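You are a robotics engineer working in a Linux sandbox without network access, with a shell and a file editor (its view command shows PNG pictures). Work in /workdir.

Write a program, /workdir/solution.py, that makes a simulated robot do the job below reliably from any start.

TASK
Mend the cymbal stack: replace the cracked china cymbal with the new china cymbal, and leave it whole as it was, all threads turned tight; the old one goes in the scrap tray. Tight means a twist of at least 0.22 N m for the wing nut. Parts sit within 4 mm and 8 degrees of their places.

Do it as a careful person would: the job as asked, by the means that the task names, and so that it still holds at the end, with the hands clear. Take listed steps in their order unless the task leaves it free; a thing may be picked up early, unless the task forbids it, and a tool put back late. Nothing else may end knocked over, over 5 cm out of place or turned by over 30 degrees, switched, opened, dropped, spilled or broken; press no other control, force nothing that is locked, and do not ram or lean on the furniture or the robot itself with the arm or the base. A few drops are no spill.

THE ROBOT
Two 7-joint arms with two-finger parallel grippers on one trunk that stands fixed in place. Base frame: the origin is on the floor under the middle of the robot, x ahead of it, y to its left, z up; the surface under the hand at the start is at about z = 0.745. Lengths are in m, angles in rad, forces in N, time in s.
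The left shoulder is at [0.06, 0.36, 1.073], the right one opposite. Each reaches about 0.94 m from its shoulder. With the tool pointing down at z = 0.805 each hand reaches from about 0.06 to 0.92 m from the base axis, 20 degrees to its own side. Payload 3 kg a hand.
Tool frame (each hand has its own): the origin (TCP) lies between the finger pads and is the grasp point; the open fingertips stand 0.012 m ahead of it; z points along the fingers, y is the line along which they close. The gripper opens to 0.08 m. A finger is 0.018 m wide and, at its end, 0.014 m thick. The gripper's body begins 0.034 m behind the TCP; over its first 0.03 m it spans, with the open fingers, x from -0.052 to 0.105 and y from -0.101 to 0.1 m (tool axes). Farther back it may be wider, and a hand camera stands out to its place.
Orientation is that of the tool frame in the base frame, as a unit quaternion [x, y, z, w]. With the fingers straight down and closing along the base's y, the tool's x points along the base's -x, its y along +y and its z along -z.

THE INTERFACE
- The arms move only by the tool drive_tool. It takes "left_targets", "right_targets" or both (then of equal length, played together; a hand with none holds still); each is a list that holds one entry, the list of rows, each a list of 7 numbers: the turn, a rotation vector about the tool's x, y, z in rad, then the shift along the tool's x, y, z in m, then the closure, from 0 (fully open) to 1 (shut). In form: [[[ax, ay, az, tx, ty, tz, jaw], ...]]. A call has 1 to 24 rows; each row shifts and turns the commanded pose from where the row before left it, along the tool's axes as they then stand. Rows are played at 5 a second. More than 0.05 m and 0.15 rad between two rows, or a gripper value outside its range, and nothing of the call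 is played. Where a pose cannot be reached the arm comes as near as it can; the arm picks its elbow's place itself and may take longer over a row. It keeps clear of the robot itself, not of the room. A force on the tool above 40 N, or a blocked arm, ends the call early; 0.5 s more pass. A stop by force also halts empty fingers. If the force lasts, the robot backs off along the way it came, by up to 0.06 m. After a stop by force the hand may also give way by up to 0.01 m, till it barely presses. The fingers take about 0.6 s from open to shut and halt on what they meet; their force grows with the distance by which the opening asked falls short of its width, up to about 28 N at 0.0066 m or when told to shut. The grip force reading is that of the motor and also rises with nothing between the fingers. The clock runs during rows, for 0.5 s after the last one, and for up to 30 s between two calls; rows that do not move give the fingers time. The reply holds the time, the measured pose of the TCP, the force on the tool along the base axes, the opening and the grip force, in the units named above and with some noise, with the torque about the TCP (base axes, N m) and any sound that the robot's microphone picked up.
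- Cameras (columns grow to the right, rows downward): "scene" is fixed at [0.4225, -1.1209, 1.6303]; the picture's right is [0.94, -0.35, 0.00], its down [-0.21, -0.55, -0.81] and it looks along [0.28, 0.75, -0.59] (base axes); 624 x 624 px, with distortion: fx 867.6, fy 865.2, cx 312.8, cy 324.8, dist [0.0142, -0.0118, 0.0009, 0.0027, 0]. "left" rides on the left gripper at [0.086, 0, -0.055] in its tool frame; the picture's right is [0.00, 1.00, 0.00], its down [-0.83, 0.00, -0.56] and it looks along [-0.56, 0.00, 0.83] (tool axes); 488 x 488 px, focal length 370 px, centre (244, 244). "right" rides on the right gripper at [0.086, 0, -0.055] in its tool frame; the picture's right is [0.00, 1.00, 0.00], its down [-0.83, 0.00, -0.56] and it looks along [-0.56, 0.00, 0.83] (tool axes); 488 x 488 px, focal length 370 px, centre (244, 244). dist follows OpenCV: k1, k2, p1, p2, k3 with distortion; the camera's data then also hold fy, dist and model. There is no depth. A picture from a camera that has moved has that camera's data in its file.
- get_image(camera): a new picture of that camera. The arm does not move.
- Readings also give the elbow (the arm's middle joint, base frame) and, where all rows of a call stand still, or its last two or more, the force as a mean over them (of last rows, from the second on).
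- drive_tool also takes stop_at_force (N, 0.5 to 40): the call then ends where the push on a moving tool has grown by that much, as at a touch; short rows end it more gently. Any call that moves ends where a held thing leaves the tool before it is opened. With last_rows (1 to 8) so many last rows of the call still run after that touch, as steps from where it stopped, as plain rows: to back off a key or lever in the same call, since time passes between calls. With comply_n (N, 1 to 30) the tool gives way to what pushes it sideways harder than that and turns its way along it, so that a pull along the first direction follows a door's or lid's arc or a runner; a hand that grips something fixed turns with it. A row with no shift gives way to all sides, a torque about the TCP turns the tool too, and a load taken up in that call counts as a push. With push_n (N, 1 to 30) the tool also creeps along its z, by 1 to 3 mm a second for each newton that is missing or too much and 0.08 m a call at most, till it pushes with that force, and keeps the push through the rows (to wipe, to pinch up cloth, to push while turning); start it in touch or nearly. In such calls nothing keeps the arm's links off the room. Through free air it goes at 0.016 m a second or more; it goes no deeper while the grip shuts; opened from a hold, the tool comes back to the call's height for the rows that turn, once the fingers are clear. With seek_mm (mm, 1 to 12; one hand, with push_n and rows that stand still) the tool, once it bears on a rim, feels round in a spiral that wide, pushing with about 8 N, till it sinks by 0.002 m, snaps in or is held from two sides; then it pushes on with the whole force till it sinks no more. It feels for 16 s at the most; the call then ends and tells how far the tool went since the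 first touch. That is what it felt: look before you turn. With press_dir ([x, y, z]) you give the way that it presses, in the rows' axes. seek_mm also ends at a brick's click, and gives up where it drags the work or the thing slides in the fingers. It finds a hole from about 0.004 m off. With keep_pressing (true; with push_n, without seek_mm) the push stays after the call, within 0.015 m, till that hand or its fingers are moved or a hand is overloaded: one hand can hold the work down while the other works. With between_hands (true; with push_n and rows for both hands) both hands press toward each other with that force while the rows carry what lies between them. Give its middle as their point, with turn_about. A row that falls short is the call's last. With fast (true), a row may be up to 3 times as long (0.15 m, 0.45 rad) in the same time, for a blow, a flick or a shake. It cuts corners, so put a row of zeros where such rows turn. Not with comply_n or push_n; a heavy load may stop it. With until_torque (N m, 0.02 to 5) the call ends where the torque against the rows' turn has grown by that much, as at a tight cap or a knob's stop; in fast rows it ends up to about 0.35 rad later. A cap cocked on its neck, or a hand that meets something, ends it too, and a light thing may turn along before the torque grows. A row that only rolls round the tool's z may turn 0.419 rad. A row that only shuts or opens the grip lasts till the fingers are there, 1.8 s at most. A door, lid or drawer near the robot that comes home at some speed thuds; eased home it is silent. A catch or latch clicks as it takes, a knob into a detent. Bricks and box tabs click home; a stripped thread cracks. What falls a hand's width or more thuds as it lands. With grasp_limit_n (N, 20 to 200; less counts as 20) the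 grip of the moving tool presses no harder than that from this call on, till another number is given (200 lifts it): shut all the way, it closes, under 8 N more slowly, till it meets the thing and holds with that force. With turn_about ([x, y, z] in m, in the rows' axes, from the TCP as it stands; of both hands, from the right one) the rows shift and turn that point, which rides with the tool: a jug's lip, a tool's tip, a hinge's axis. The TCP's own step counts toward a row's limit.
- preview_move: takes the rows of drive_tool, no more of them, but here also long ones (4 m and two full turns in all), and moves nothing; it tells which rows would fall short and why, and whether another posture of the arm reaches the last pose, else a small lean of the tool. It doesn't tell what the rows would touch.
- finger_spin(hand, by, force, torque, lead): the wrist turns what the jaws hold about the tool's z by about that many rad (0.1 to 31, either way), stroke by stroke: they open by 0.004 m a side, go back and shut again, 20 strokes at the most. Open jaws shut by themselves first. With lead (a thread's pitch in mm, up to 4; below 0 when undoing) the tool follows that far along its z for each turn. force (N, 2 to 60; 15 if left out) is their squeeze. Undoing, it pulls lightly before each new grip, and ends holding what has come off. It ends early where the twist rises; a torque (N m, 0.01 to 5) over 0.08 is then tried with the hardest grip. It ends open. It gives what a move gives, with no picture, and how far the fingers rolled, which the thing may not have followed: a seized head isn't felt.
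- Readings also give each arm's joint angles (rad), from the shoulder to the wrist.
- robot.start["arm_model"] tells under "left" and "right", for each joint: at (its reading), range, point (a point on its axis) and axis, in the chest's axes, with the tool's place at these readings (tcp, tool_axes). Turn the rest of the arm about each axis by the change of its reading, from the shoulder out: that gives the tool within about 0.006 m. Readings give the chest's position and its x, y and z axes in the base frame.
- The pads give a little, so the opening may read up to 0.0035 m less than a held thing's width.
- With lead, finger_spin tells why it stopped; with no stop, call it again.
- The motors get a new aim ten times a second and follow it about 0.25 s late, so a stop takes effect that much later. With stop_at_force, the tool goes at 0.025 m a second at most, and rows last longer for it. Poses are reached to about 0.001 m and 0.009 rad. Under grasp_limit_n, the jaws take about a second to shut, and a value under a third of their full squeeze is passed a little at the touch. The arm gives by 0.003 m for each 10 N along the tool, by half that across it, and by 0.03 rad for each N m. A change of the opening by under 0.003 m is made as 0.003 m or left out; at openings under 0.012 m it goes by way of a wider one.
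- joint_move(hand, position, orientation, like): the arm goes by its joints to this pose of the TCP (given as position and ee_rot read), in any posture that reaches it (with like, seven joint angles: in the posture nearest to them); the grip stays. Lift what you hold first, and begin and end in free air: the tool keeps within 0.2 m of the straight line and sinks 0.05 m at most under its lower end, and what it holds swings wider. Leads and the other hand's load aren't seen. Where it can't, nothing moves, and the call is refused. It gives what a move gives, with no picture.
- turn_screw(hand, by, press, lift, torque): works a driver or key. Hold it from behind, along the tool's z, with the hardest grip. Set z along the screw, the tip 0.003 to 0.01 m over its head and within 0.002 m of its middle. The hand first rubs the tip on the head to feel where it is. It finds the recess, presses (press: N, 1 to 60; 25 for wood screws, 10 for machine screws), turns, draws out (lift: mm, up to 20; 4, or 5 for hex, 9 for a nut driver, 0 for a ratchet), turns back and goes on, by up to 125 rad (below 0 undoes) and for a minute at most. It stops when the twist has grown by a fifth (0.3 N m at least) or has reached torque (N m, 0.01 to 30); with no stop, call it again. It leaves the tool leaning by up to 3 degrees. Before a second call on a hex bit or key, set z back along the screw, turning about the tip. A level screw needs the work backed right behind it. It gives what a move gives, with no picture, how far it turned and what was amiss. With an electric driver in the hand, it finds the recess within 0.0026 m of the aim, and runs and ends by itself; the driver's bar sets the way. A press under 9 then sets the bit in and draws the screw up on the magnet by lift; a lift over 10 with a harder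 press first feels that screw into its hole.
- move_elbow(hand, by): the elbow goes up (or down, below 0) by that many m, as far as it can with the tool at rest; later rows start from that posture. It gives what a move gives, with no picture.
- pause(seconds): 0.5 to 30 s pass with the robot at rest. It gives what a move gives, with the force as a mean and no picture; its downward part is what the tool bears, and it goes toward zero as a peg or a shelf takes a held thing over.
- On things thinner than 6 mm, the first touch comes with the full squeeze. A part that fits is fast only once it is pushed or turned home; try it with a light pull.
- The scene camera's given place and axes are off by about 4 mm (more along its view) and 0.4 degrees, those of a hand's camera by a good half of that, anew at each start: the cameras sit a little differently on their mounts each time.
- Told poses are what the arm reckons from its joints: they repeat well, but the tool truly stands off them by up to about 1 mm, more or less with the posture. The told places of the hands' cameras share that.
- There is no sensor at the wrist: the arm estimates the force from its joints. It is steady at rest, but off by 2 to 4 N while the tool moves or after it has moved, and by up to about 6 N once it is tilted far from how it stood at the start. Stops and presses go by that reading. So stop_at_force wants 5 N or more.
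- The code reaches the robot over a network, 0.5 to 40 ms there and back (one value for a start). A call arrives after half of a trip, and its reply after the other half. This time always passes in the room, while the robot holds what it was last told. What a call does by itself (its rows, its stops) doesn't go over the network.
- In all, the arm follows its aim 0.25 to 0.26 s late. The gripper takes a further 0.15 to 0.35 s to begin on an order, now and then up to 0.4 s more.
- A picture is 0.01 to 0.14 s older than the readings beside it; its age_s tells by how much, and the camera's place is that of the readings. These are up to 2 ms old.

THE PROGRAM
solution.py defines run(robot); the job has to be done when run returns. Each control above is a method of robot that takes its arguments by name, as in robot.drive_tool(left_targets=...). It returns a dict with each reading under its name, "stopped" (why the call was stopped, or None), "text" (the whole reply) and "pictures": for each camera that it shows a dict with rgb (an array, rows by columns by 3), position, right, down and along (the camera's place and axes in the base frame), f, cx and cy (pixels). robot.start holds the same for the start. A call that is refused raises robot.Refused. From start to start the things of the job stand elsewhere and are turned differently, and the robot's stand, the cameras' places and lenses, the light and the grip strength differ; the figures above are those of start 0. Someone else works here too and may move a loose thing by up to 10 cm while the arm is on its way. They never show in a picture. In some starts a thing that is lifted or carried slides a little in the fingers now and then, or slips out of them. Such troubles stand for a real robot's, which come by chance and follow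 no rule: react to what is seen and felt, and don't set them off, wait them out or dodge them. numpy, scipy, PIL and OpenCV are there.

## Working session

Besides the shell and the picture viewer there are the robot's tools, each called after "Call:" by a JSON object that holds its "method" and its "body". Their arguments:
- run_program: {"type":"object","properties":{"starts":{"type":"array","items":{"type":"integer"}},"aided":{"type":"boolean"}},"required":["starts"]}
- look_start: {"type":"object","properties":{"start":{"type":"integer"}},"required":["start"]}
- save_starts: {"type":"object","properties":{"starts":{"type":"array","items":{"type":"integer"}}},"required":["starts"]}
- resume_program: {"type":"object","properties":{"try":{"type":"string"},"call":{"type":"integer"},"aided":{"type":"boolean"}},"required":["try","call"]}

Start 0 reads:
time: 0.0
left_position: [0.5362, 0.2031, 1.0728]
left_ee_rot: [-0.002, 1.0, -0.001, 0.001]
left_wrist_force: [0.0, -0.1, -0.1]
left_moment: [0.01, 0.02, 0.03]
left_opening: 0.08
left_grasp_force: 0.1
left_joint angles: [0.222, -0.14, 0.094, 2.225, 0.016, 1.052, 0.309]
left_elbow: [0.0949, 0.344, 1.3971]
right_position: [0.6252, -0.1862, 1.0208]
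right_ee_rot: [-0.001, 1.0, 0.0, 0.0]
right_wrist_force: [0.0, 0.0, 0.0]
right_moment: [-0.02, 0.0, 0.0]
right_opening: 0.08
right_grasp_force: 0.1
right_joint angles: [0.204, 0.178, 0.099, 1.974, -0.021, 0.99, 0.312]
right_elbow: [0.1919, -0.324, 1.3691]
chest position: [-0.0001, 0.0, 1.073]
chest axes: [[1.0, 0.0, 0.0], [0.0, 1.0, 0.0], [0.0, 0.0, 1.0]]
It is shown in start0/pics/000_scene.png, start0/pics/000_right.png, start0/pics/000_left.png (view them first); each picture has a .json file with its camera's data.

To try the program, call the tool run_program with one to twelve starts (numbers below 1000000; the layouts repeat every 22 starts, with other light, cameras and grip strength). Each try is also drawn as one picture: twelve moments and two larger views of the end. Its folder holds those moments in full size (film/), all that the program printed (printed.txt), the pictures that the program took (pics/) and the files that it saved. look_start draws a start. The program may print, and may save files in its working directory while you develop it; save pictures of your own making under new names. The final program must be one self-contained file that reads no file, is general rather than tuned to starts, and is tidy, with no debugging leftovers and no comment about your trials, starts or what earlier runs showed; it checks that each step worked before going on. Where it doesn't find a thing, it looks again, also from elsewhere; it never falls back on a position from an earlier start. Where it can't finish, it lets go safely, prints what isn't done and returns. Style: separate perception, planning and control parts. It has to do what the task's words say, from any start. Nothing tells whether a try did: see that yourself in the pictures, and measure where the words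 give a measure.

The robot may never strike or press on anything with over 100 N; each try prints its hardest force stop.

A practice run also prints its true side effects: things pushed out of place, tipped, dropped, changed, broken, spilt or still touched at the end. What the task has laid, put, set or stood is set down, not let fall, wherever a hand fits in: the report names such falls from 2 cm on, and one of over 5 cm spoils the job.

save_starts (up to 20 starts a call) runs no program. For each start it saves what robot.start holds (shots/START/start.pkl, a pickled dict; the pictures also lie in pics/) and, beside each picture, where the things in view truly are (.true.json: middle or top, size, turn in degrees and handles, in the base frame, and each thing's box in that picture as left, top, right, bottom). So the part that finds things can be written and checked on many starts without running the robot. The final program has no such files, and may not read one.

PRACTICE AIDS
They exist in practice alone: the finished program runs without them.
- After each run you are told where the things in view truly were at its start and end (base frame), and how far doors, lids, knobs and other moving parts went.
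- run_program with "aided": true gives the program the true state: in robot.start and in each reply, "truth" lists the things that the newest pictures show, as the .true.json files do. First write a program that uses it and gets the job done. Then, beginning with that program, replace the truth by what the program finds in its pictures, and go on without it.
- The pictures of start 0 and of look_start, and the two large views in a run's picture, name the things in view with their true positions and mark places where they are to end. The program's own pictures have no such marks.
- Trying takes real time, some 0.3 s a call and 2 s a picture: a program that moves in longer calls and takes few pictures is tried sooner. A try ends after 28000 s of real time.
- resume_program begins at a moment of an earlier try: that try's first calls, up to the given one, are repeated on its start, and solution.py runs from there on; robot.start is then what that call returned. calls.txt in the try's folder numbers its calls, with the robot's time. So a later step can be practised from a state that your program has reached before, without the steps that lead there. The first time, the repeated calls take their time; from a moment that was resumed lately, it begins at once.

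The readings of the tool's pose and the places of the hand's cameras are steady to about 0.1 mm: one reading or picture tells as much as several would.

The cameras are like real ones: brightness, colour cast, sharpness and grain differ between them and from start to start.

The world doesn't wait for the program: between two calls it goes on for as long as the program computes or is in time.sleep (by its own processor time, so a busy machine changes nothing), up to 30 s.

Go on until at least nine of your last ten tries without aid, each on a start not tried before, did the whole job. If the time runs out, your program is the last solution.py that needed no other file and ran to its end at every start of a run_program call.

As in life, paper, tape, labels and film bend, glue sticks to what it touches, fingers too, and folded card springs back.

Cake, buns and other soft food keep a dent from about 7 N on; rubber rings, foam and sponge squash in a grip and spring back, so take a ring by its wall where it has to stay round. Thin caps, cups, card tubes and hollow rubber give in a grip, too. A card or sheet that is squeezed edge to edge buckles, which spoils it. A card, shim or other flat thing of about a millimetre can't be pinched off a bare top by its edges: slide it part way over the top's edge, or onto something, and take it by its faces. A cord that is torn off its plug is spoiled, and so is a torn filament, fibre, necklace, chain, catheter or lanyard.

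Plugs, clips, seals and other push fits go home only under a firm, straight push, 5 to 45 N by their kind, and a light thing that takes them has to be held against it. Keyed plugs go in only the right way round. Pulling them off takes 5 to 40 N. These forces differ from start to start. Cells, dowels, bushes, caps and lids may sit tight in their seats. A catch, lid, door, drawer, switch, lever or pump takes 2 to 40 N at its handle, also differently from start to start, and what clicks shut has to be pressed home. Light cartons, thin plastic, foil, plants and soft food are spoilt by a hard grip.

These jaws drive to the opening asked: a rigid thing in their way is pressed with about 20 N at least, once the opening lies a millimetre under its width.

```bash
cd /workdir; ls -laR . | head -50; cat start0/pics/*.json; nproc; free -g; python3 -V
```

```text
.:
total 16
drwxr-xr-x  4 agent agent 4096 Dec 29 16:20 .
drwxr-xr-x 22 root  root  4096 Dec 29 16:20 ..
drwxr-xr-x  2 agent agent 4096 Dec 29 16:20 pics
drwxr-xr-x  3 agent agent 4096 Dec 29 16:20 start0

./pics:
total 8
drwxr-xr-x 2 agent agent 4096 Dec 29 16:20 .
drwxr-xr-x 4 agent agent 4096 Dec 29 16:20 ..

./start0:
total 12
drwxr-xr-x 3 agent agent 4096 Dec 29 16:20 .
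drwxr-xr-x 4 agent agent 4096 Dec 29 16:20 ..
drwxr-xr-x 2 agent agent 4096 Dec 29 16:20 pics

./start0/pics:
total 1224
drwxr-xr-x 2 agent agent   4096 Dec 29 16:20 .
drwxr-xr-x 3 agent agent   4096 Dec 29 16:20 ..
-rw-r--r-- 1 agent agent    192 Jan  1  1970 000_left.json
-rw-r--r-- 1 agent agent 318709 Jan  1  1970 000_left.png
-rw-r--r-- 1 agent agent    197 Jan  1  1970 000_right.json
-rw-r--r-- 1 agent agent 250116 Jan  1  1970 000_right.png
-rw-r--r-- 1 agent agent    276 Jan  1  1970 000_scene.json
-rw-r--r-- 1 agent agent 657606 Jan  1  1970 000_scene.png
{"position": [0.4497, 0.202, 1.127], "right": [-0.0037, 1.0, -0.0014], "down": [0.8255, 0.004, 0.5643], "along": [0.5643, 0.001, -0.8255], "f": 370.0, "cx": 244.0, "cy": 244.0, "age_s": 0.097}{"position": [0.5394, -0.1858, 1.0749], "right": [-0.0021, 1.0, -0.0005], "down": [0.8267, 0.0021, 0.5626], "along": [0.5626, 0.0008, -0.8267], "f": 370.0, "cx": 244.0, "cy": 244.0, "age_s": 0.072}{"position": [0.4225, -1.1209, 1.6303], "right": [0.9361, -0.3516, 0.0], "down": [-0.208, -0.5537, -0.8063], "along": [0.2835, 0.7548, -0.5914], "f": 867.6, "cx": 312.8, "cy": 324.8, "fy": 865.2, "dist": [0.0142, -0.0118, 0.0009, 0.0027, 0], "model": "radial", "age_s": 0.101}2
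               total        used        free      shared  buff/cache   available
Mem:               3           0           3           0           0           3
Swap:              0           0           0
Python 3.13.15
```

View /workdir/start0/pics/000_scene.png

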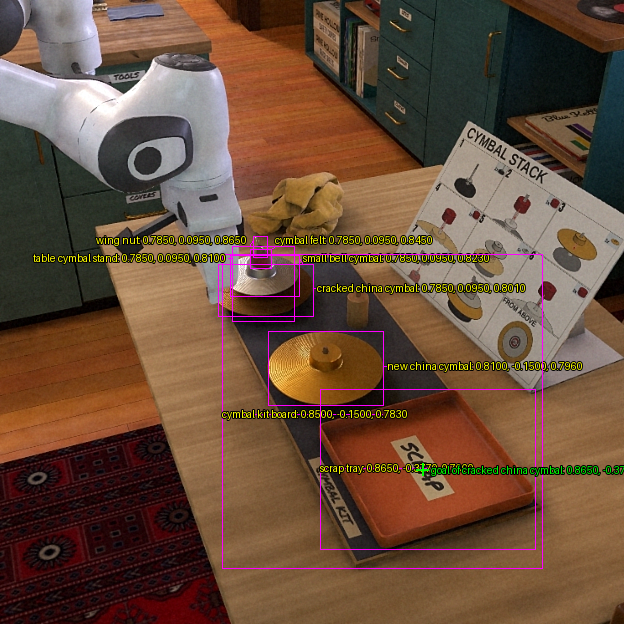

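View /workdir/start0/pics/000_right.png

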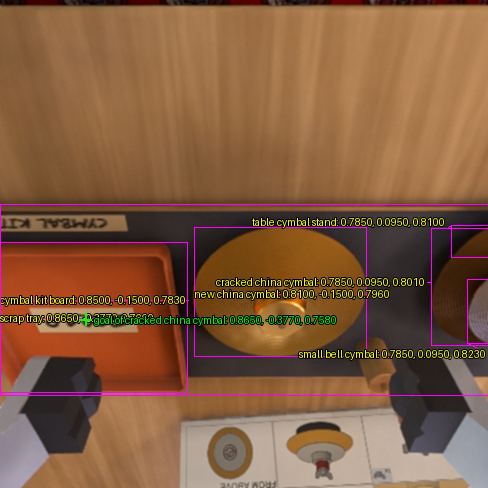

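View /workdir/start0/pics/000_left.png

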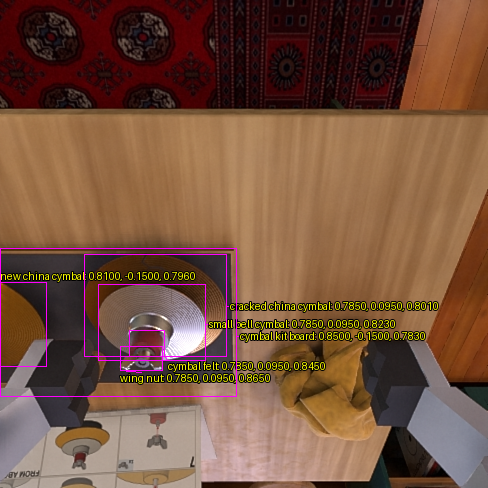

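Call:
{"method": "save_starts", "body": {"starts": [0,1,2,3,4,5,6,7,8,9,10,11,12,13,14,15,16,17,18,19]}}

```text
shots/0: start.pkl, pics/000_scene.true.json, pics/000_right.true.json, pics/000_left.true.json
shots/1: start.pkl, pics/000_scene.true.json, pics/000_right.true.json, pics/000_left.true.json
shots/2: start.pkl, pics/000_scene.true.json, pics/000_right.true.json, pics/000_left.true.json
shots/3: start.pkl, pics/000_scene.true.json, pics/000_right.true.json, pics/000_left.true.json
shots/4: start.pkl, pics/000_scene.true.json, pics/000_right.true.json, pics/000_left.true.json
shots/5: start.pkl, pics/000_scene.true.json, pics/000_right.true.json, pics/000_left.true.json
shots/6: start.pkl, pics/000_scene.true.json, pics/000_right.true.json, pics/000_left.true.json
shots/7: start.pkl, pics/000_scene.true.json, pics/000_right.true.json, pics/000_left.true.json
shots/8: start.pkl, pics/000_scene.true.json, pics/000_right.true.json, pics/000_left.true.json
shots/9: start.pkl, pics/000_scene.true.json, pics/000_right.true.json, pics/000_left.true.json
shots/10: start.pkl, pics/000_scene.true.json, pics/000_right.true.json, pics/000_left.true.json
shots/11: start.pkl, pics/000_scene.true.json, pics/000_right.true.json, pics/000_left.true.json
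shots/12: start.pkl, pics/000_scene.true.json, pics/000_right.true.json, pics/000_left.true.json
shots/13: start.pkl, pics/000_scene.true.json, pics/000_right.true.json, pics/000_left.true.json
shots/14: start.pkl, pics/000_scene.true.json, pics/000_right.true.json, pics/000_left.true.json
shots/15: start.pkl, pics/000_scene.true.json, pics/000_right.true.json, pics/000_left.true.json
shots/16: start.pkl, pics/000_scene.true.json, pics/000_right.true.json, pics/000_left.true.json
shots/17: start.pkl, pics/000_scene.true.json, pics/000_right.true.json, pics/000_left.true.json
shots/18: start.pkl, pics/000_scene.true.json, pics/000_right.true.json, pics/000_left.true.json
shots/19: start.pkl, pics/000_scene.true.json, pics/000_right.true.json, pics/000_left.true.json
```

```bash
cd /workdir; ls -R shots | head -40; cat shots/0/pics/*scene*.true.json; pip list 2>/dev/null
```

```text
shots:
0
1
10
11
12
13
14
15
16
17
18
19
2
3
4
5
6
7
8
9

shots/0:
pics
start.pkl

shots/0/pics:
000_left.json
000_left.png
000_left.true.json
000_right.json
000_right.png
000_right.true.json
000_scene.json
000_scene.png
000_scene.true.json

shots/1:
pics
start.pkl
{"time_s": 0.0, "things": [{"name": "cymbal felt", "centre": [0.785, 0.095, 0.845], "size": [0.035, 0.035, 0.018], "yaw": -90.0, "tilt": 0, "foot_top_z": [0.836, 0.854], "box": [250, 249, 271, 268]}, {"name": "new china cymbal", "centre": [0.81, -0.15, 0.796], "size": [0.177, 0.177, 0.03], "yaw": -90.0, "tilt": 0, "foot_top_z": [0.781, 0.811], "box": [268, 331, 383, 405]}, {"name": "small bell cymbal", "centre": [0.785, 0.095, 0.823], "size": [0.128, 0.128, 0.026], "yaw": -90.0, "tilt": 0, "foot_top_z": [0.81, 0.836], "box": [230, 255, 299, 296]}, {"name": "wing nut", "centre": [0.785, 0.095, 0.865], "size": [0.046, 0.023, 0.022],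 "yaw": -90.0, "tilt": 0, "foot_top_z": [0.854, 0.876], "box": [253, 236, 267, 257]}, {"name": "cracked china cymbal", "centre": [0.785, 0.095, 0.801], "size": [0.177, 0.177, 0.03], "yaw": -90.0, "tilt": 0, "foot_top_z": [0.786, 0.816], "box": [218, 264, 313, 316]}, {"name": "scrap", "top": [0.865, -0.377, 0.758], "size": [0.219, 0.219], "yaw": -90.0}, {"name": "cymbal kit board", "centre": [0.85, -0.15, 0.783], "size": [0.69, 0.27, 0.076], "yaw": -90.0, "tilt": 0, "foot_top_z": [0.745, 0.821], "box": [222, 254, 542, 568]}, {"name": "scrap tray", "centre": [0.865, -0.377, 0.766], "size": [0.225, 0.225, 0.025], "yaw": -90.0, "tilt": 0, "foot_top_z": [0.754, 0.779], "box": [320, 389, 535, 549]}, {"name": "table cymbal stand", "centre": [0.785, 0.095, 0.81], "size": [0.124, 0.124, 0.113], "yaw": -90.0, "tilt": 0, "foot_top_z": [0.754, 0.867], "box": [232, 246, 294, 321]}]}
```

Call:
{"method": "save_starts", "body": {"starts": [20,21,22,23,24,25,26,27,28,29,30,31,32,33,34,35,36,37,38,39]}}

```text
shots/20: start.pkl, pics/000_scene.true.json, pics/000_right.true.json, pics/000_left.true.json
shots/21: start.pkl, pics/000_scene.true.json, pics/000_right.true.json, pics/000_left.true.json
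shots/22: start.pkl, pics/000_scene.true.json, pics/000_right.true.json, pics/000_left.true.json
shots/23: start.pkl, pics/000_scene.true.json, pics/000_right.true.json, pics/000_left.true.json
shots/24: start.pkl, pics/000_scene.true.json, pics/000_right.true.json, pics/000_left.true.json
shots/25: start.pkl, pics/000_scene.true.json, pics/000_right.true.json, pics/000_left.true.json
shots/26: start.pkl, pics/000_scene.true.json, pics/000_right.true.json, pics/000_left.true.json
shots/27: start.pkl, pics/000_scene.true.json, pics/000_right.true.json, pics/000_left.true.json
shots/28: start.pkl, pics/000_scene.true.json, pics/000_right.true.json, pics/000_left.true.json
shots/29: start.pkl, pics/000_scene.true.json, pics/000_right.true.json, pics/000_left.true.json
shots/30: start.pkl, pics/000_scene.true.json, pics/000_right.true.json, pics/000_left.true.json
shots/31: start.pkl, pics/000_scene.true.json, pics/000_right.true.json, pics/000_left.true.json
shots/32: start.pkl, pics/000_scene.true.json, pics/000_right.true.json, pics/000_left.true.json
shots/33: start.pkl, pics/000_scene.true.json, pics/000_right.true.json, pics/000_left.true.json
shots/34: start.pkl, pics/000_scene.true.json, pics/000_right.true.json, pics/000_left.true.json
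shots/35: start.pkl, pics/000_scene.true.json, pics/000_right.true.json, pics/000_left.true.json
shots/36: start.pkl, pics/000_scene.true.json, pics/000_right.true.json, pics/000_left.true.json
shots/37: start.pkl, pics/000_scene.true.json, pics/000_right.true.json, pics/000_left.true.json
shots/38: start.pkl, pics/000_scene.true.json, pics/000_right.true.json, pics/000_left.true.json
shots/39: start.pkl, pics/000_scene.true.json, pics/000_right.true.json, pics/000_left.true.json
```

```bash
cd /workdir; cat > show.py <<'E'
import json,sys,pickle
import numpy as np
for s in range(40):
    seen={}
    for c in ['scene','left','right']:
        for t in json.load(open(f'shots/{s}/pics/000_{c}.true.json'))['things']:
            seen[t['name']]=t
    st=pickle.load(open(f'shots/{s}/start.pkl','rb'))
    print('==',s,st['left_position'],st['right_position'],st['chest position'], st['pictures']['scene']['position'])
    if s<26:
      for n in sorted(seen):
        t=seen[n]
        print('  ',n,t.get('centre',t.get('top')),t['size'],t['yaw'],t.get('foot_top_z'))
E
python3 show.py > show.txt; head -120 show.txt; python3 -c "
import pickle
st=pickle.load(open('shots/0/start.pkl','rb'))
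for k,v in st.items():
    if k!='pictures': print(k,v)
print({k:(v if k!='rgb' else v.shape) for k,v in st['pictures']['scene'].items()})
"
```

```text
== 0 [0.5362, 0.2031, 1.0728] [0.6252, -0.1862, 1.0208] [-0.0001, 0.0, 1.073] [ 0.4225 -1.1209  1.6303]
   cracked china cymbal [0.785, 0.095, 0.801] [0.177, 0.177, 0.03] -90.0 [0.786, 0.816]
   cymbal felt [0.785, 0.095, 0.845] [0.035, 0.035, 0.018] -90.0 [0.836, 0.854]
   cymbal kit board [0.85, -0.15, 0.783] [0.69, 0.27, 0.076] -90.0 [0.745, 0.821]
   new china cymbal [0.81, -0.15, 0.796] [0.177, 0.177, 0.03] -90.0 [0.781, 0.811]
   scrap [0.865, -0.377, 0.758] [0.219, 0.219] -90.0 None
   scrap tray [0.865, -0.377, 0.766] [0.225, 0.225, 0.025] -90.0 [0.754, 0.779]
   small bell cymbal [0.785, 0.095, 0.823] [0.128, 0.128, 0.026] -90.0 [0.81, 0.836]
   table cymbal stand [0.785, 0.095, 0.81] [0.124, 0.124, 0.113] -90.0 [0.754, 0.867]
   wing nut [0.785, 0.095, 0.865] [0.046, 0.023, 0.022] -90.0 [0.854, 0.876]
== 1 [0.468, 0.2116, 1.0803] [0.6542, -0.2207, 1.1065] [0.0001, 0.0001, 1.073] [ 0.4714 -0.8757  1.4314]
   cracked china cymbal [0.785, 0.095, 0.801] [0.177, 0.177, 0.03] -90.0 [0.786, 0.816]
   cymbal felt [0.785, 0.095, 0.845] [0.035, 0.035, 0.018] -90.0 [0.836, 0.854]
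   cymbal kit board [0.85, -0.15, 0.783] [0.69, 0.27, 0.076] -90.0 [0.745, 0.821]
   new china cymbal [0.81, -0.15, 0.796] [0.177, 0.177, 0.03] -90.0 [0.781, 0.811]
   scrap [0.865, -0.377, 0.758] [0.219, 0.219] -90.0 None
   scrap tray [0.865, -0.377, 0.766] [0.225, 0.225, 0.025] -90.0 [0.754, 0.779]
   small bell cymbal [0.785, 0.095, 0.823] [0.128, 0.128, 0.026] -90.0 [0.81, 0.836]
   wing nut [0.785, 0.095, 0.865] [0.046, 0.023, 0.022] -90.0 [0.854, 0.876]
== 2 [0.4506, 0.3084, 1.0312] [0.5807, -0.1312, 1.1053] [-0.0, 0.0, 1.0729] [0.6051 0.5784 1.6371]
   cracked china cymbal [0.835, 0.195, 0.801] [0.177, 0.177, 0.03] -90.0 [0.786, 0.816]
   cymbal felt [0.835, 0.195, 0.845] [0.035, 0.035, 0.018] -90.0 [0.836, 0.854]
   new china cymbal [0.86, -0.05, 0.796] [0.177, 0.177, 0.03] -90.0 [0.781, 0.811]
   scrap [0.915, -0.277, 0.758] [0.219, 0.219] -90.0 None
   small bell cymbal [0.835, 0.195, 0.823] [0.128, 0.128, 0.026] -90.0 [0.81, 0.836]
   wing nut [0.835, 0.195, 0.865] [0.046, 0.023, 0.022] -90.0 [0.854, 0.876]
== 3 [0.4795, 0.2217, 1.0698] [0.5734, -0.1653, 1.0573] [0.0, -0.0, 1.0728] [ 0.4664 -0.5981  1.6379]
   cracked china cymbal [0.785, 0.145, 0.801] [0.177, 0.177, 0.03] -90.0 [0.786, 0.816]
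   cymbal felt [0.785, 0.145, 0.845] [0.035, 0.035, 0.018] -90.0 [0.836, 0.854]
   cymbal kit board [0.85, -0.1, 0.783] [0.69, 0.27, 0.076] -90.0 [0.745, 0.821]
   new china cymbal [0.81, -0.1, 0.796] [0.177, 0.177, 0.03] -90.0 [0.781, 0.811]
   scrap [0.865, -0.327, 0.758] [0.219, 0.219] -90.0 None
   scrap tray [0.865, -0.327, 0.766] [0.225, 0.225, 0.025] -90.0 [0.754, 0.779]
   small bell cymbal [0.785, 0.145, 0.823] [0.128, 0.128, 0.026] -90.0 [0.81, 0.836]
   table cymbal stand [0.785, 0.145, 0.81] [0.124, 0.124, 0.113] -90.0 [0.754, 0.867]
   wing nut [0.785, 0.145, 0.865] [0.046, 0.023, 0.022] -90.0 [0.854, 0.876]
== 4 [0.5259, 0.3007, 1.0482] [0.596, -0.2227, 1.0621] [0.0002, 0.0001, 1.073] [0.3637 0.8454 1.7102]
   cracked china cymbal [0.785, 0.095, 0.801] [0.177, 0.177, 0.03] -90.0 [0.786, 0.816]
   cymbal felt [0.785, 0.095, 0.845] [0.035, 0.035, 0.018] -90.0 [0.836, 0.854]
   cymbal kit board [0.85, -0.15, 0.783] [0.69, 0.27, 0.076] -90.0 [0.745, 0.821]
   new china cymbal [0.81, -0.15, 0.796] [0.177, 0.177, 0.03] -90.0 [0.781, 0.811]
   scrap [0.865, -0.377, 0.758] [0.219, 0.219] -90.0 None
   scrap tray [0.865, -0.377, 0.766] [0.225, 0.225, 0.025] -90.0 [0.754, 0.779]
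   small bell cymbal [0.785, 0.095, 0.823] [0.128, 0.128, 0.026] -90.0 [0.81, 0.836]
   table cymbal stand [0.785, 0.095, 0.81] [0.124, 0.124, 0.113] -90.0 [0.754, 0.867]
   wing nut [0.785, 0.095, 0.865] [0.046, 0.023, 0.022] -90.0 [0.854, 0.876]
== 5 [0.5528, 0.2456, 1.0106] [0.5961, -0.263, 1.0282] [-0.0001, -0.0002, 1.0728] [0.7041 0.9068 1.6668]
   cracked china cymbal [0.785, 0.145, 0.801] [0.177, 0.177, 0.03] -90.0 [0.786, 0.816]
   cymbal felt [0.785, 0.145, 0.845] [0.035, 0.035, 0.018] -90.0 [0.836, 0.854]
   cymbal kit board [0.85, -0.1, 0.783] [0.69, 0.27, 0.076] -90.0 [0.745, 0.821]
   new china cymbal [0.81, -0.1, 0.796] [0.177, 0.177, 0.03] -90.0 [0.781, 0.811]
   scrap [0.865, -0.327, 0.758] [0.219, 0.219] -90.0 None
   scrap tray [0.865, -0.327, 0.766] [0.225, 0.225, 0.025] -90.0 [0.754, 0.779]
   small bell cymbal [0.785, 0.145, 0.823] [0.128, 0.128, 0.026] -90.0 [0.81, 0.836]
   wing nut [0.785, 0.145, 0.865] [0.046, 0.023, 0.022] -90.0 [0.854, 0.876]
== 6 [0.5665, 0.1876, 1.0957] [0.5992, -0.2504, 1.044] [-0.0, -0.0001, 1.0732] [0.4799 0.502  1.4612]
   cracked china cymbal [0.785, 0.095, 0.801] [0.177, 0.177, 0.03] -90.0 [0.786, 0.816]
   cymbal felt [0.785, 0.095, 0.845] [0.035, 0.035, 0.018] -90.0 [0.836, 0.854]
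   cymbal kit board [0.85, -0.15, 0.783] [0.69, 0.27, 0.076] -90.0 [0.745, 0.821]
   new china cymbal [0.81, -0.15, 0.796] [0.177, 0.177, 0.03] -90.0 [0.781, 0.811]
   scrap [0.865, -0.377, 0.758] [0.219, 0.219] -90.0 None
   scrap tray [0.865, -0.377, 0.766] [0.225, 0.225, 0.025] -90.0 [0.754, 0.779]
   small bell cymbal [0.785, 0.095, 0.823] [0.128, 0.128, 0.026] -90.0 [0.81, 0.836]
   table cymbal stand [0.785, 0.095, 0.81] [0.124, 0.124, 0.113] -90.0 [0.754, 0.867]
   wing nut [0.785, 0.095, 0.865] [0.046, 0.023, 0.022] -90.0 [0.854, 0.876]
== 7 [0.6148, 0.3218, 1.0791] [0.5804, -0.134, 1.0367] [0.0002, -0.0002, 1.073] [ 0.46   -0.5151  1.5869]
   cracked china cymbal [0.835, 0.195, 0.801] [0.177, 0.177, 0.03] -90.0 [0.786, 0.816]
   cymbal felt [0.835, 0.195, 0.845] [0.035, 0.035, 0.018] -90.0 [0.836, 0.854]
   cymbal kit board [0.9, -0.05, 0.783] [0.69, 0.27, 0.076] -90.0 [0.745, 0.821]
   new china cymbal [0.86, -0.05, 0.796] [0.177, 0.177, 0.03] -90.0 [0.781, 0.811]
   scrap [0.915, -0.277, 0.758] [0.219, 0.219] -90.0 None
   small bell cymbal [0.835, 0.195, 0.823] [0.128, 0.128, 0.026] -90.0 [0.81, 0.836]
   table cymbal stand [0.835, 0.195, 0.81] [0.124, 0.124, 0.113] -90.0 [0.754, 0.867]
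   wing nut [0.835, 0.195, 0.865] [0.046, 0.023, 0.022] -90.0 [0.854, 0.876]
== 8 [0.5572, 0.2057, 1.0386] [0.6186, -0.3083, 1.1074] [-0.0001, 0.0, 1.073] [ 0.6592 -0.8563  1.4578]
   cracked china cymbal [0.785, 0.095, 0.801] [0.177, 0.177, 0.03] -90.0 [0.786, 0.816]
   cymbal felt [0.785, 0.095, 0.845] [0.035, 0.035, 0.018] -90.0 [0.836, 0.854]
   new china cymbal [0.81, -0.15, 0.796] [0.177, 0.177, 0.03] -90.0 [0.781, 0.811]
   scrap [0.865, -0.377, 0.758] [0.219, 0.219] -90.0 None
   scrap tray [0.865, -0.377, 0.766] [0.225, 0.225, 0.025] -90.0 [0.754, 0.779]
   small bell cymbal [0.785, 0.095, 0.823] [0.128, 0.128, 0.026] -90.0 [0.81, 0.836]
   table cymbal stand [0.785, 0.095, 0.81] [0.124, 0.124, 0.113] -90.0 [0.754, 0.867]
   wing nut [0.785, 0.095, 0.865] [0.046, 0.023, 0.022] -90.0 [0.854, 0.876]
== 9 [0.572, 0.265, 1.0397] [0.6303, -0.2378, 1.1057] [-0.0, 0.0001, 1.073] [ 0.3964 -1.4701  1.7891]
   cracked china cymbal [0.785, 0.095, 0.801] [0.177, 0.177, 0.03] -90.0 [0.786, 0.816]
   cymbal felt [0.785, 0.095, 0.845] [0.035, 0.035, 0.018] -90.0 [0.836, 0.854]
   cymbal kit board [0.85, -0.15, 0.783] [0.69, 0.27, 0.076] -90.0 [0.745, 0.821]
   new china cymbal [0.81, -0.15, 0.796] [0.177, 0.177, 0.03] -90.0 [0.781, 0.811]
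   scrap [0.865, -0.377, 0.758] [0.219, 0.219] -90.0 None
   scrap tray [0.865, -0.377, 0.766] [0.225, 0.225, 0.025] -90.0 [0.754, 0.779]
   small bell cymbal [0.785, 0.095, 0.823] [0.128, 0.128, 0.026] -90.0 [0.81, 0.836]
   table cymbal stand [0.785, 0.095, 0.81] [0.124, 0.124, 0.113] -90.0 [0.754, 0.867]
   wing nut [0.785, 0.095, 0.865] [0.046, 0.023, 0.022] -90.0 [0.854, 0.876]
== 10 [0.5304, 0.3281, 1.0206] [0.4831, -0.2, 1.1047] [-0.0001, 0.0, 1.073] [ 0.6207 -0.8177  1.4317]
   cracked china cymbal [0.785, 0.145, 0.801] [0.177, 0.177, 0.03] -90.0 [0.786, 0.816]
   cymbal felt [0.785, 0.145, 0.845] [0.035, 0.035, 0.018] -90.0 [0.836, 0.854]
   new china cymbal [0.81, -0.1, 0.796] [0.177, 0.177, 0.03] -90.0 [0.781, 0.811]
   scrap [0.865, -0.327, 0.758] [0.219, 0.219] -90.0 None
   small bell cymbal [0.785, 0.145, 0.823] [0.128, 0.128, 0.026] -90.0 [0.81, 0.836]
   table cymbal stand [0.785, 0.145, 0.81] [0.124, 0.124, 0.113] -90.0 [0.754, 0.867]
   wing nut [0.785, 0.145, 0.865] [0.046, 0.023, 0.022] -90.0 [0.854, 0.876]
== 11 [0.5962, 0.2731, 1.007] [0.5337, -0.2216, 1.0771] [-0.0001, 0.0001, 1.073] [ 0.4945 -0.8221  1.3677]
   cracked china cymbal [0.785, 0.095, 0.801] [0.177, 0.177, 0.03] -90.0 [0.786, 0.816]
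   cymbal felt [0.785, 0.095, 0.845] [0.035, 0.035, 0.018] -90.0 [0.836, 0.854]
   new china cymbal [0.81, -0.15, 0.796] [0.177, 0.177, 0.03] -90.0 [0.781, 0.811]
   scrap [0.865, -0.377, 0.758] [0.219, 0.219] -90.0 None
   small bell cymbal [0.785, 0.095, 0.823] [0.128, 0.128, 0.026] -90.0 [0.81, 0.836]
   table cymbal stand [0.785, 0.095, 0.81] [0.124, 0.124, 0.113] -90.0 [0.754, 0.867]
   wing nut [0.785, 0.095, 0.865] [0.046, 0.023, 0.022] -90.0 [0.854, 0.876]
stopped None
text time: 0.0
left_position: [0.5362, 0.2031, 1.0728]
left_ee_rot: [-0.002, 1.0, -0.001, 0.001]
left_wrist_force: [0.0, -0.1, -0.1]
left_moment: [0.01, 0.02, 0.03]
left_opening: 0.08
left_grasp_force: 0.1
left_joint angles: [0.222, -0.14, 0.094, 2.225, 0.016, 1.052, 0.309]
left_elbow: [0.0949, 0.344, 1.3971]
right_position: [0.6252, -0.1862, 1.0208]
right_ee_rot: [-0.001, 1.0, 0.0, 0.0]
right_wrist_force: [0.0, 0.0, 0.0]
right_moment: [-0.02, 0.0, 0.0]
right_opening: 0.08
right_grasp_force: 0.1
right_joint angles: [0.204, 0.178, 0.099, 1.974, -0.021, 0.99, 0.312]
right_elbow: [0.1919, -0.324, 1.3691]
chest position: [-0.0001, 0.0, 1.073]
chest axes: [[1.0, 0.0, 0.0], [0.0, 1.0, 0.0], [0.0, 0.0, 1.0]]
time 0.0
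left_position [0.5362, 0.2031, 1.0728]
left_ee_rot [-0.002, 1.0, -0.001, 0.001]
left_wrist_force [0.0, -0.1, -0.1]
left_moment [0.01, 0.02, 0.03]
left_opening 0.08
left_grasp_force 0.1
left_joint angles [0.222, -0.14, 0.094, 2.225, 0.016, 1.052, 0.309]
left_elbow [0.0949, 0.344, 1.3971]
right_position [0.6252, -0.1862, 1.0208]
right_ee_rot [-0.001, 1.0, 0.0, 0.0]
right_wrist_force [0.0, 0.0, 0.0]
right_moment [-0.02, 0.0, 0.0]
right_opening 0.08
right_grasp_force 0.1
right_joint angles [0.204, 0.178, 0.099, 1.974, -0.021, 0.99, 0.312]
right_elbow [0.1919, -0.324, 1.3691]
chest position [-0.0001, 0.0, 1.073]
chest axes [[1.0, 0.0, 0.0], [0.0, 1.0, 0.0], [0.0, 0.0, 1.0]]
arm_model {'left': {'at': [0.22113, -0.13893, 0.09425, 2.22495, 0.01571, 1.05278, 0.3098], 'range': [[-2.86234, 2.86234], [-1.72788, 1.72788], [-2.86234, 2.86234], [0.10472, 3.03687], [-2.86234, 2.86234], [-0.57596, 3.12414], [-3.64774, 2.07694]], 'point': [[0.06, 0.36, 0.0], [0.06, 0.36, 0.0], [0.0173, 0.3696, 0.313], [0.095, 0.3442, 0.3243], [0.4518, 0.2297, 0.2067], [0.4518, 0.2297, 0.2067], [0.5359, 0.203, 0.0999]], 'axis': [[0.0, 0.0, -1.0], [0.2194, 0.9756, 0.0], [0.1351, -0.0304, -0.9904], [0.3094, 0.9509, 0.013], [-0.8292, 0.263, 0.4932], [0.302, 0.9533, -0.0006], [-0.0019, 0.0013, 1.0]], 'slides': [False, False, False, False, False, False, False], 'tcp': [0.5361, 0.2029, -0.0001], 'tool_axes': [[-1.0, -0.0029, -0.0019], [-0.0029, 1.0, -0.0013], [0.0019, -0.0013, -1.0]]}, 'right': {'at': [0.20385, 0.1782, 0.09879, 1.97414, -0.02147, 0.99013, 0.31189], 'range': [[-2.86234, 2.86234], [-1.72788, 1.72788], [-2.86234, 2.86234], [0.10472, 3.03687], [-2.86234, 2.86234], [-0.57596, 3.12414], [-3.64774, 2.07694]], 'point': [[0.06, -0.36, 0.0], [0.06, -0.36, 0.0], [0.1149, -0.3487, 0.311], [0.1924, -0.3243,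 0.2964], [0.5414, -0.2133, 0.1547], [0.5414, -0.2133, 0.1547], [0.6252, -0.1863, 0.0477]], 'axis': [[0.0, 0.0, 1.0], [-0.2025, 0.9793, 0.0], [0.1737, 0.0359, 0.9842], [-0.2965, 0.9549, 0.0175], [0.7955, 0.2571, -0.5486], [-0.3078, 0.9515, -0.0004], [0.0, -0.0004, -1.0]], 'slides': [False, False, False, False, False, False, False], 'tcp': [0.6252, -0.1863, -0.0523], 'tool_axes': [[-1.0, -0.0009, 0.0], [-0.0009, 1.0, -0.0004], [0.0, -0.0004, -1.0]]}}
{'position': array([ 0.4225, -1.1209,  1.6303]), 'right': array([ 0.9361, -0.3516,  0.    ]), 'down': array([-0.208 , -0.5537, -0.8063]), 'along': array([ 0.2835,  0.7548, -0.5914]), 'f': 867.6, 'cx': 312.8, 'cy': 324.8, 'fy': 865.2, 'dist': array([ 0.0142, -0.0118,  0.0009,  0.0027,  0.    ]), 'model': 'radial', 'age_s': 0.101, 'rgb': (624, 624, 3)}Traceback (most recent call last):
  File "/workdir/show.py", line 13, in <module>
    print('  ',n,t.get('centre',t.get('top')),t['size'],t['yaw'],t.get('foot_top_z'))
                                              ~^^^^^^^^
KeyError: 'size'
```

```bash
cd /workdir; cat > show.py <<'E'
import json,sys,pickle
import numpy as np
for s in range(40):
    seen={}
    for c in ['scene','left','right']:
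        for t in json.load(open(f'shots/{s}/pics/000_{c}.true.json'))['things']:
            seen[t['name']]=t
    st=pickle.load(open(f'shots/{s}/start.pkl','rb'))
    def g(n):
        t=seen.get(n)
        return (t.get('centre',t.get('top')),t.get('yaw'),t.get('size')) if t else None
    print(s,g('wing nut'),g('new china cymbal'),g('scrap'), [n for n in seen if n not in ['cracked china cymbal','cymbal felt','cymbal kit board','new china cymbal','scrap','scrap tray','small bell cymbal','table cymbal stand','wing nut']])
E
python3 show.py
cat > mont.py <<'E'
import sys
from PIL import Image, ImageDraw
def mont(files,out,cols,sz=None,labels=None):
    ims=[Image.open(f).convert('RGB') if isinstance(f,str) else Image.fromarray(f) for f in files]
    if sz: ims=[i.resize((sz,int(sz*i.size[1]/i.size[0])),Image.LANCZOS) for i in ims]
    w,h=max(i.size[0] for i in ims),max(i.size[1] for i in ims)
    rows=(len(ims)+cols-1)//cols
    M=Image.new('RGB',(w*cols,h*rows))
    for k,i in enumerate(ims):
        M.paste(i,((k%cols)*w,(k//cols)*h))
        if labels: ImageDraw.Draw(M).text(((k%cols)*w+3,(k//cols)*h+3),str(labels[k]),fill=(0,255,0))
    M.save(out)
E
python3 -c "
from mont import *
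mont([f'shots/{s}/pics/000_scene.png' for s in range(12)],'m1.png',4,480,list(range(12)))
mont([f'shots/{s}/pics/000_scene.png' for s in range(12,24)],'m2.png',4,480,list(range(12,24)))
"
```

```text
0 ([0.785, 0.095, 0.865], -90.0, [0.046, 0.023, 0.022]) ([0.81, -0.15, 0.796], -90.0, [0.177, 0.177, 0.03]) ([0.865, -0.377, 0.758], -90.0, [0.219, 0.219]) []
1 ([0.785, 0.095, 0.865], -90.0, [0.046, 0.023, 0.022]) ([0.81, -0.15, 0.796], -90.0, [0.177, 0.177, 0.03]) ([0.865, -0.377, 0.758], -90.0, [0.219, 0.219]) []
2 ([0.835, 0.195, 0.865], -90.0, [0.046, 0.023, 0.022]) ([0.86, -0.05, 0.796], -90.0, [0.177, 0.177, 0.03]) ([0.915, -0.277, 0.758], -90.0, [0.219, 0.219]) []
3 ([0.785, 0.145, 0.865], -90.0, [0.046, 0.023, 0.022]) ([0.81, -0.1, 0.796], -90.0, [0.177, 0.177, 0.03]) ([0.865, -0.327, 0.758], -90.0, [0.219, 0.219]) []
4 ([0.785, 0.095, 0.865], -90.0, [0.046, 0.023, 0.022]) ([0.81, -0.15, 0.796], -90.0, [0.177, 0.177, 0.03]) ([0.865, -0.377, 0.758], -90.0, [0.219, 0.219]) []
5 ([0.785, 0.145, 0.865], -90.0, [0.046, 0.023, 0.022]) ([0.81, -0.1, 0.796], -90.0, [0.177, 0.177, 0.03]) ([0.865, -0.327, 0.758], -90.0, [0.219, 0.219]) []
6 ([0.785, 0.095, 0.865], -90.0, [0.046, 0.023, 0.022]) ([0.81, -0.15, 0.796], -90.0, [0.177, 0.177, 0.03]) ([0.865, -0.377, 0.758], -90.0, [0.219, 0.219]) []
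7 ([0.835, 0.195, 0.865], -90.0, [0.046, 0.023, 0.022]) ([0.86, -0.05, 0.796], -90.0, [0.177, 0.177, 0.03]) ([0.915, -0.277, 0.758], -90.0, [0.219, 0.219]) []
8 ([0.785, 0.095, 0.865], -90.0, [0.046, 0.023, 0.022]) ([0.81, -0.15, 0.796], -90.0, [0.177, 0.177, 0.03]) ([0.865, -0.377, 0.758], -90.0, [0.219, 0.219]) []
9 ([0.785, 0.095, 0.865], -90.0, [0.046, 0.023, 0.022]) ([0.81, -0.15, 0.796], -90.0, [0.177, 0.177, 0.03]) ([0.865, -0.377, 0.758], -90.0, [0.219, 0.219]) []
10 ([0.785, 0.145, 0.865], -90.0, [0.046, 0.023, 0.022]) ([0.81, -0.1, 0.796], -90.0, [0.177, 0.177, 0.03]) ([0.865, -0.327, 0.758], -90.0, [0.219, 0.219]) []
11 ([0.785, 0.095, 0.865], -90.0, [0.046, 0.023, 0.022]) ([0.81, -0.15, 0.796], -90.0, [0.177, 0.177, 0.03]) ([0.865, -0.377, 0.758], -90.0, [0.219, 0.219]) ['yellow band t-shirt']
12 ([0.785, 0.095, 0.865], -90.0, [0.046, 0.023, 0.022]) ([0.81, -0.15, 0.796], -90.0, [0.177, 0.177, 0.03]) ([0.865, -0.377, 0.758], -90.0, [0.219, 0.219]) []
13 ([0.785, 0.095, 0.865], -90.0, [0.046, 0.023, 0.022]) ([0.81, -0.15, 0.796], -90.0, [0.177, 0.177, 0.03]) ([0.865, -0.377, 0.758], -90.0, [0.219, 0.219]) []
14 ([0.785, 0.195, 0.865], -90.0, [0.046, 0.023, 0.022]) ([0.81, -0.05, 0.796], -90.0, [0.177, 0.177, 0.03]) ([0.865, -0.277, 0.758], -90.0, [0.219, 0.219]) []
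15 ([0.785, 0.095, 0.865], -90.0, [0.046, 0.023, 0.022]) ([0.81, -0.15, 0.796], -90.0, [0.177, 0.177, 0.03]) ([0.865, -0.377, 0.758], -90.0, [0.219, 0.219]) []
16 ([0.785, 0.095, 0.865], -90.0, [0.046, 0.023, 0.022]) ([0.81, -0.15, 0.796], -90.0, [0.177, 0.177, 0.03]) ([0.865, -0.377, 0.758], -90.0, [0.219, 0.219]) []
17 ([0.785, 0.095, 0.865], -90.0, [0.046, 0.023, 0.022]) ([0.81, -0.15, 0.796], -90.0, [0.177, 0.177, 0.03]) ([0.865, -0.377, 0.758], -90.0, [0.219, 0.219]) []
18 ([0.785, 0.095, 0.865], -90.0, [0.046, 0.023, 0.022]) ([0.81, -0.15, 0.796], -90.0, [0.177, 0.177, 0.03]) ([0.865, -0.377, 0.758], -90.0, [0.219, 0.219]) []
19 ([0.785, 0.095, 0.865], -90.0, [0.046, 0.023, 0.022]) ([0.81, -0.15, 0.796], -90.0, [0.177, 0.177, 0.03]) ([0.865, -0.377, 0.758], -90.0, [0.219, 0.219]) []
20 ([0.785, 0.195, 0.865], -90.0, [0.046, 0.023, 0.022]) ([0.81, -0.05, 0.796], -90.0, [0.177, 0.177, 0.03]) ([0.865, -0.277, 0.758], -90.0, [0.219, 0.219]) []
21 ([0.785, 0.145, 0.865], -90.0, [0.046, 0.023, 0.022]) ([0.81, -0.1, 0.796], -90.0, [0.177, 0.177, 0.03]) ([0.865, -0.327, 0.758], -90.0, [0.219, 0.219]) []
22 ([0.785, 0.095, 0.865], -90.0, [0.046, 0.023, 0.022]) ([0.81, -0.15, 0.796], -90.0, [0.177, 0.177, 0.03]) ([0.865, -0.377, 0.758], -90.0, [0.219, 0.219]) []
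23 ([0.785, 0.095, 0.865], -90.0, [0.046, 0.023, 0.022]) ([0.81, -0.15, 0.796], -90.0, [0.177, 0.177, 0.03]) ([0.865, -0.377, 0.758], -90.0, [0.219, 0.219]) []
24 ([0.835, 0.195, 0.865], -90.0, [0.046, 0.023, 0.022]) ([0.86, -0.05, 0.796], -90.0, [0.177, 0.177, 0.03]) ([0.915, -0.277, 0.758], -90.0, [0.219, 0.219]) []
25 ([0.785, 0.145, 0.865], -90.0, [0.046, 0.023, 0.022]) ([0.81, -0.1, 0.796], -90.0, [0.177, 0.177, 0.03]) ([0.865, -0.327, 0.758], -90.0, [0.219, 0.219]) []
26 ([0.785, 0.095, 0.865], -90.0, [0.046, 0.023, 0.022]) ([0.81, -0.15, 0.796], -90.0, [0.177, 0.177, 0.03]) ([0.865, -0.377, 0.758], -90.0, [0.219, 0.219]) []
27 ([0.785, 0.145, 0.865], -90.0, [0.046, 0.023, 0.022]) ([0.81, -0.1, 0.796], -90.0, [0.177, 0.177, 0.03]) ([0.865, -0.327, 0.758], -90.0, [0.219, 0.219]) ['yellow band t-shirt']
28 ([0.785, 0.095, 0.865], -90.0, [0.046, 0.023, 0.022]) ([0.81, -0.15, 0.796], -90.0, [0.177, 0.177, 0.03]) ([0.865, -0.377, 0.758], -90.0, [0.219, 0.219]) []
29 ([0.835, 0.195, 0.865], -90.0, [0.046, 0.023, 0.022]) ([0.86, -0.05, 0.796], -90.0, [0.177, 0.177, 0.03]) ([0.915, -0.277, 0.758], -90.0, [0.219, 0.219]) []
30 ([0.785, 0.095, 0.865], -90.0, [0.046, 0.023, 0.022]) ([0.81, -0.15, 0.796], -90.0, [0.177, 0.177, 0.03]) ([0.865, -0.377, 0.758], -90.0, [0.219, 0.219]) []
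31 ([0.785, 0.095, 0.865], -90.0, [0.046, 0.023, 0.022]) ([0.81, -0.15, 0.796], -90.0, [0.177, 0.177, 0.03]) ([0.865, -0.377, 0.758], -90.0, [0.219, 0.219]) []
32 ([0.785, 0.145, 0.865], -90.0, [0.046, 0.023, 0.022]) ([0.81, -0.1, 0.796], -90.0, [0.177, 0.177, 0.03]) ([0.865, -0.327, 0.758], -90.0, [0.219, 0.219]) []
33 ([0.785, 0.095, 0.865], -90.0, [0.046, 0.023, 0.022]) ([0.81, -0.15, 0.796], -90.0, [0.177, 0.177, 0.03]) ([0.865, -0.377, 0.758], -90.0, [0.219, 0.219]) []
34 ([0.785, 0.095, 0.865], -90.0, [0.046, 0.023, 0.022]) ([0.81, -0.15, 0.796], -90.0, [0.177, 0.177, 0.03]) ([0.865, -0.377, 0.758], -90.0, [0.219, 0.219]) []
35 ([0.785, 0.095, 0.865], -90.0, [0.046, 0.023, 0.022]) ([0.81, -0.15, 0.796], -90.0, [0.177, 0.177, 0.03]) ([0.865, -0.377, 0.758], -90.0, [0.219, 0.219]) []
36 ([0.785, 0.195, 0.865], -90.0, [0.046, 0.023, 0.022]) ([0.81, -0.05, 0.796], -90.0, [0.177, 0.177, 0.03]) ([0.865, -0.277, 0.758], -90.0, [0.219, 0.219]) []
37 ([0.785, 0.095, 0.865], -90.0, [0.046, 0.023, 0.022]) ([0.81, -0.15, 0.796], -90.0, [0.177, 0.177, 0.03]) ([0.865, -0.377, 0.758], -90.0, [0.219, 0.219]) []
38 ([0.785, 0.095, 0.865], -90.0, [0.046, 0.023, 0.022]) ([0.81, -0.15, 0.796], -90.0, [0.177, 0.177, 0.03]) ([0.865, -0.377, 0.758], -90.0, [0.219, 0.219]) []
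39 ([0.785, 0.095, 0.865], -90.0, [0.046, 0.023, 0.022]) ([0.81, -0.15, 0.796], -90.0, [0.177, 0.177, 0.03]) ([0.865, -0.377, 0.758], -90.0, [0.219, 0.219]) []
```

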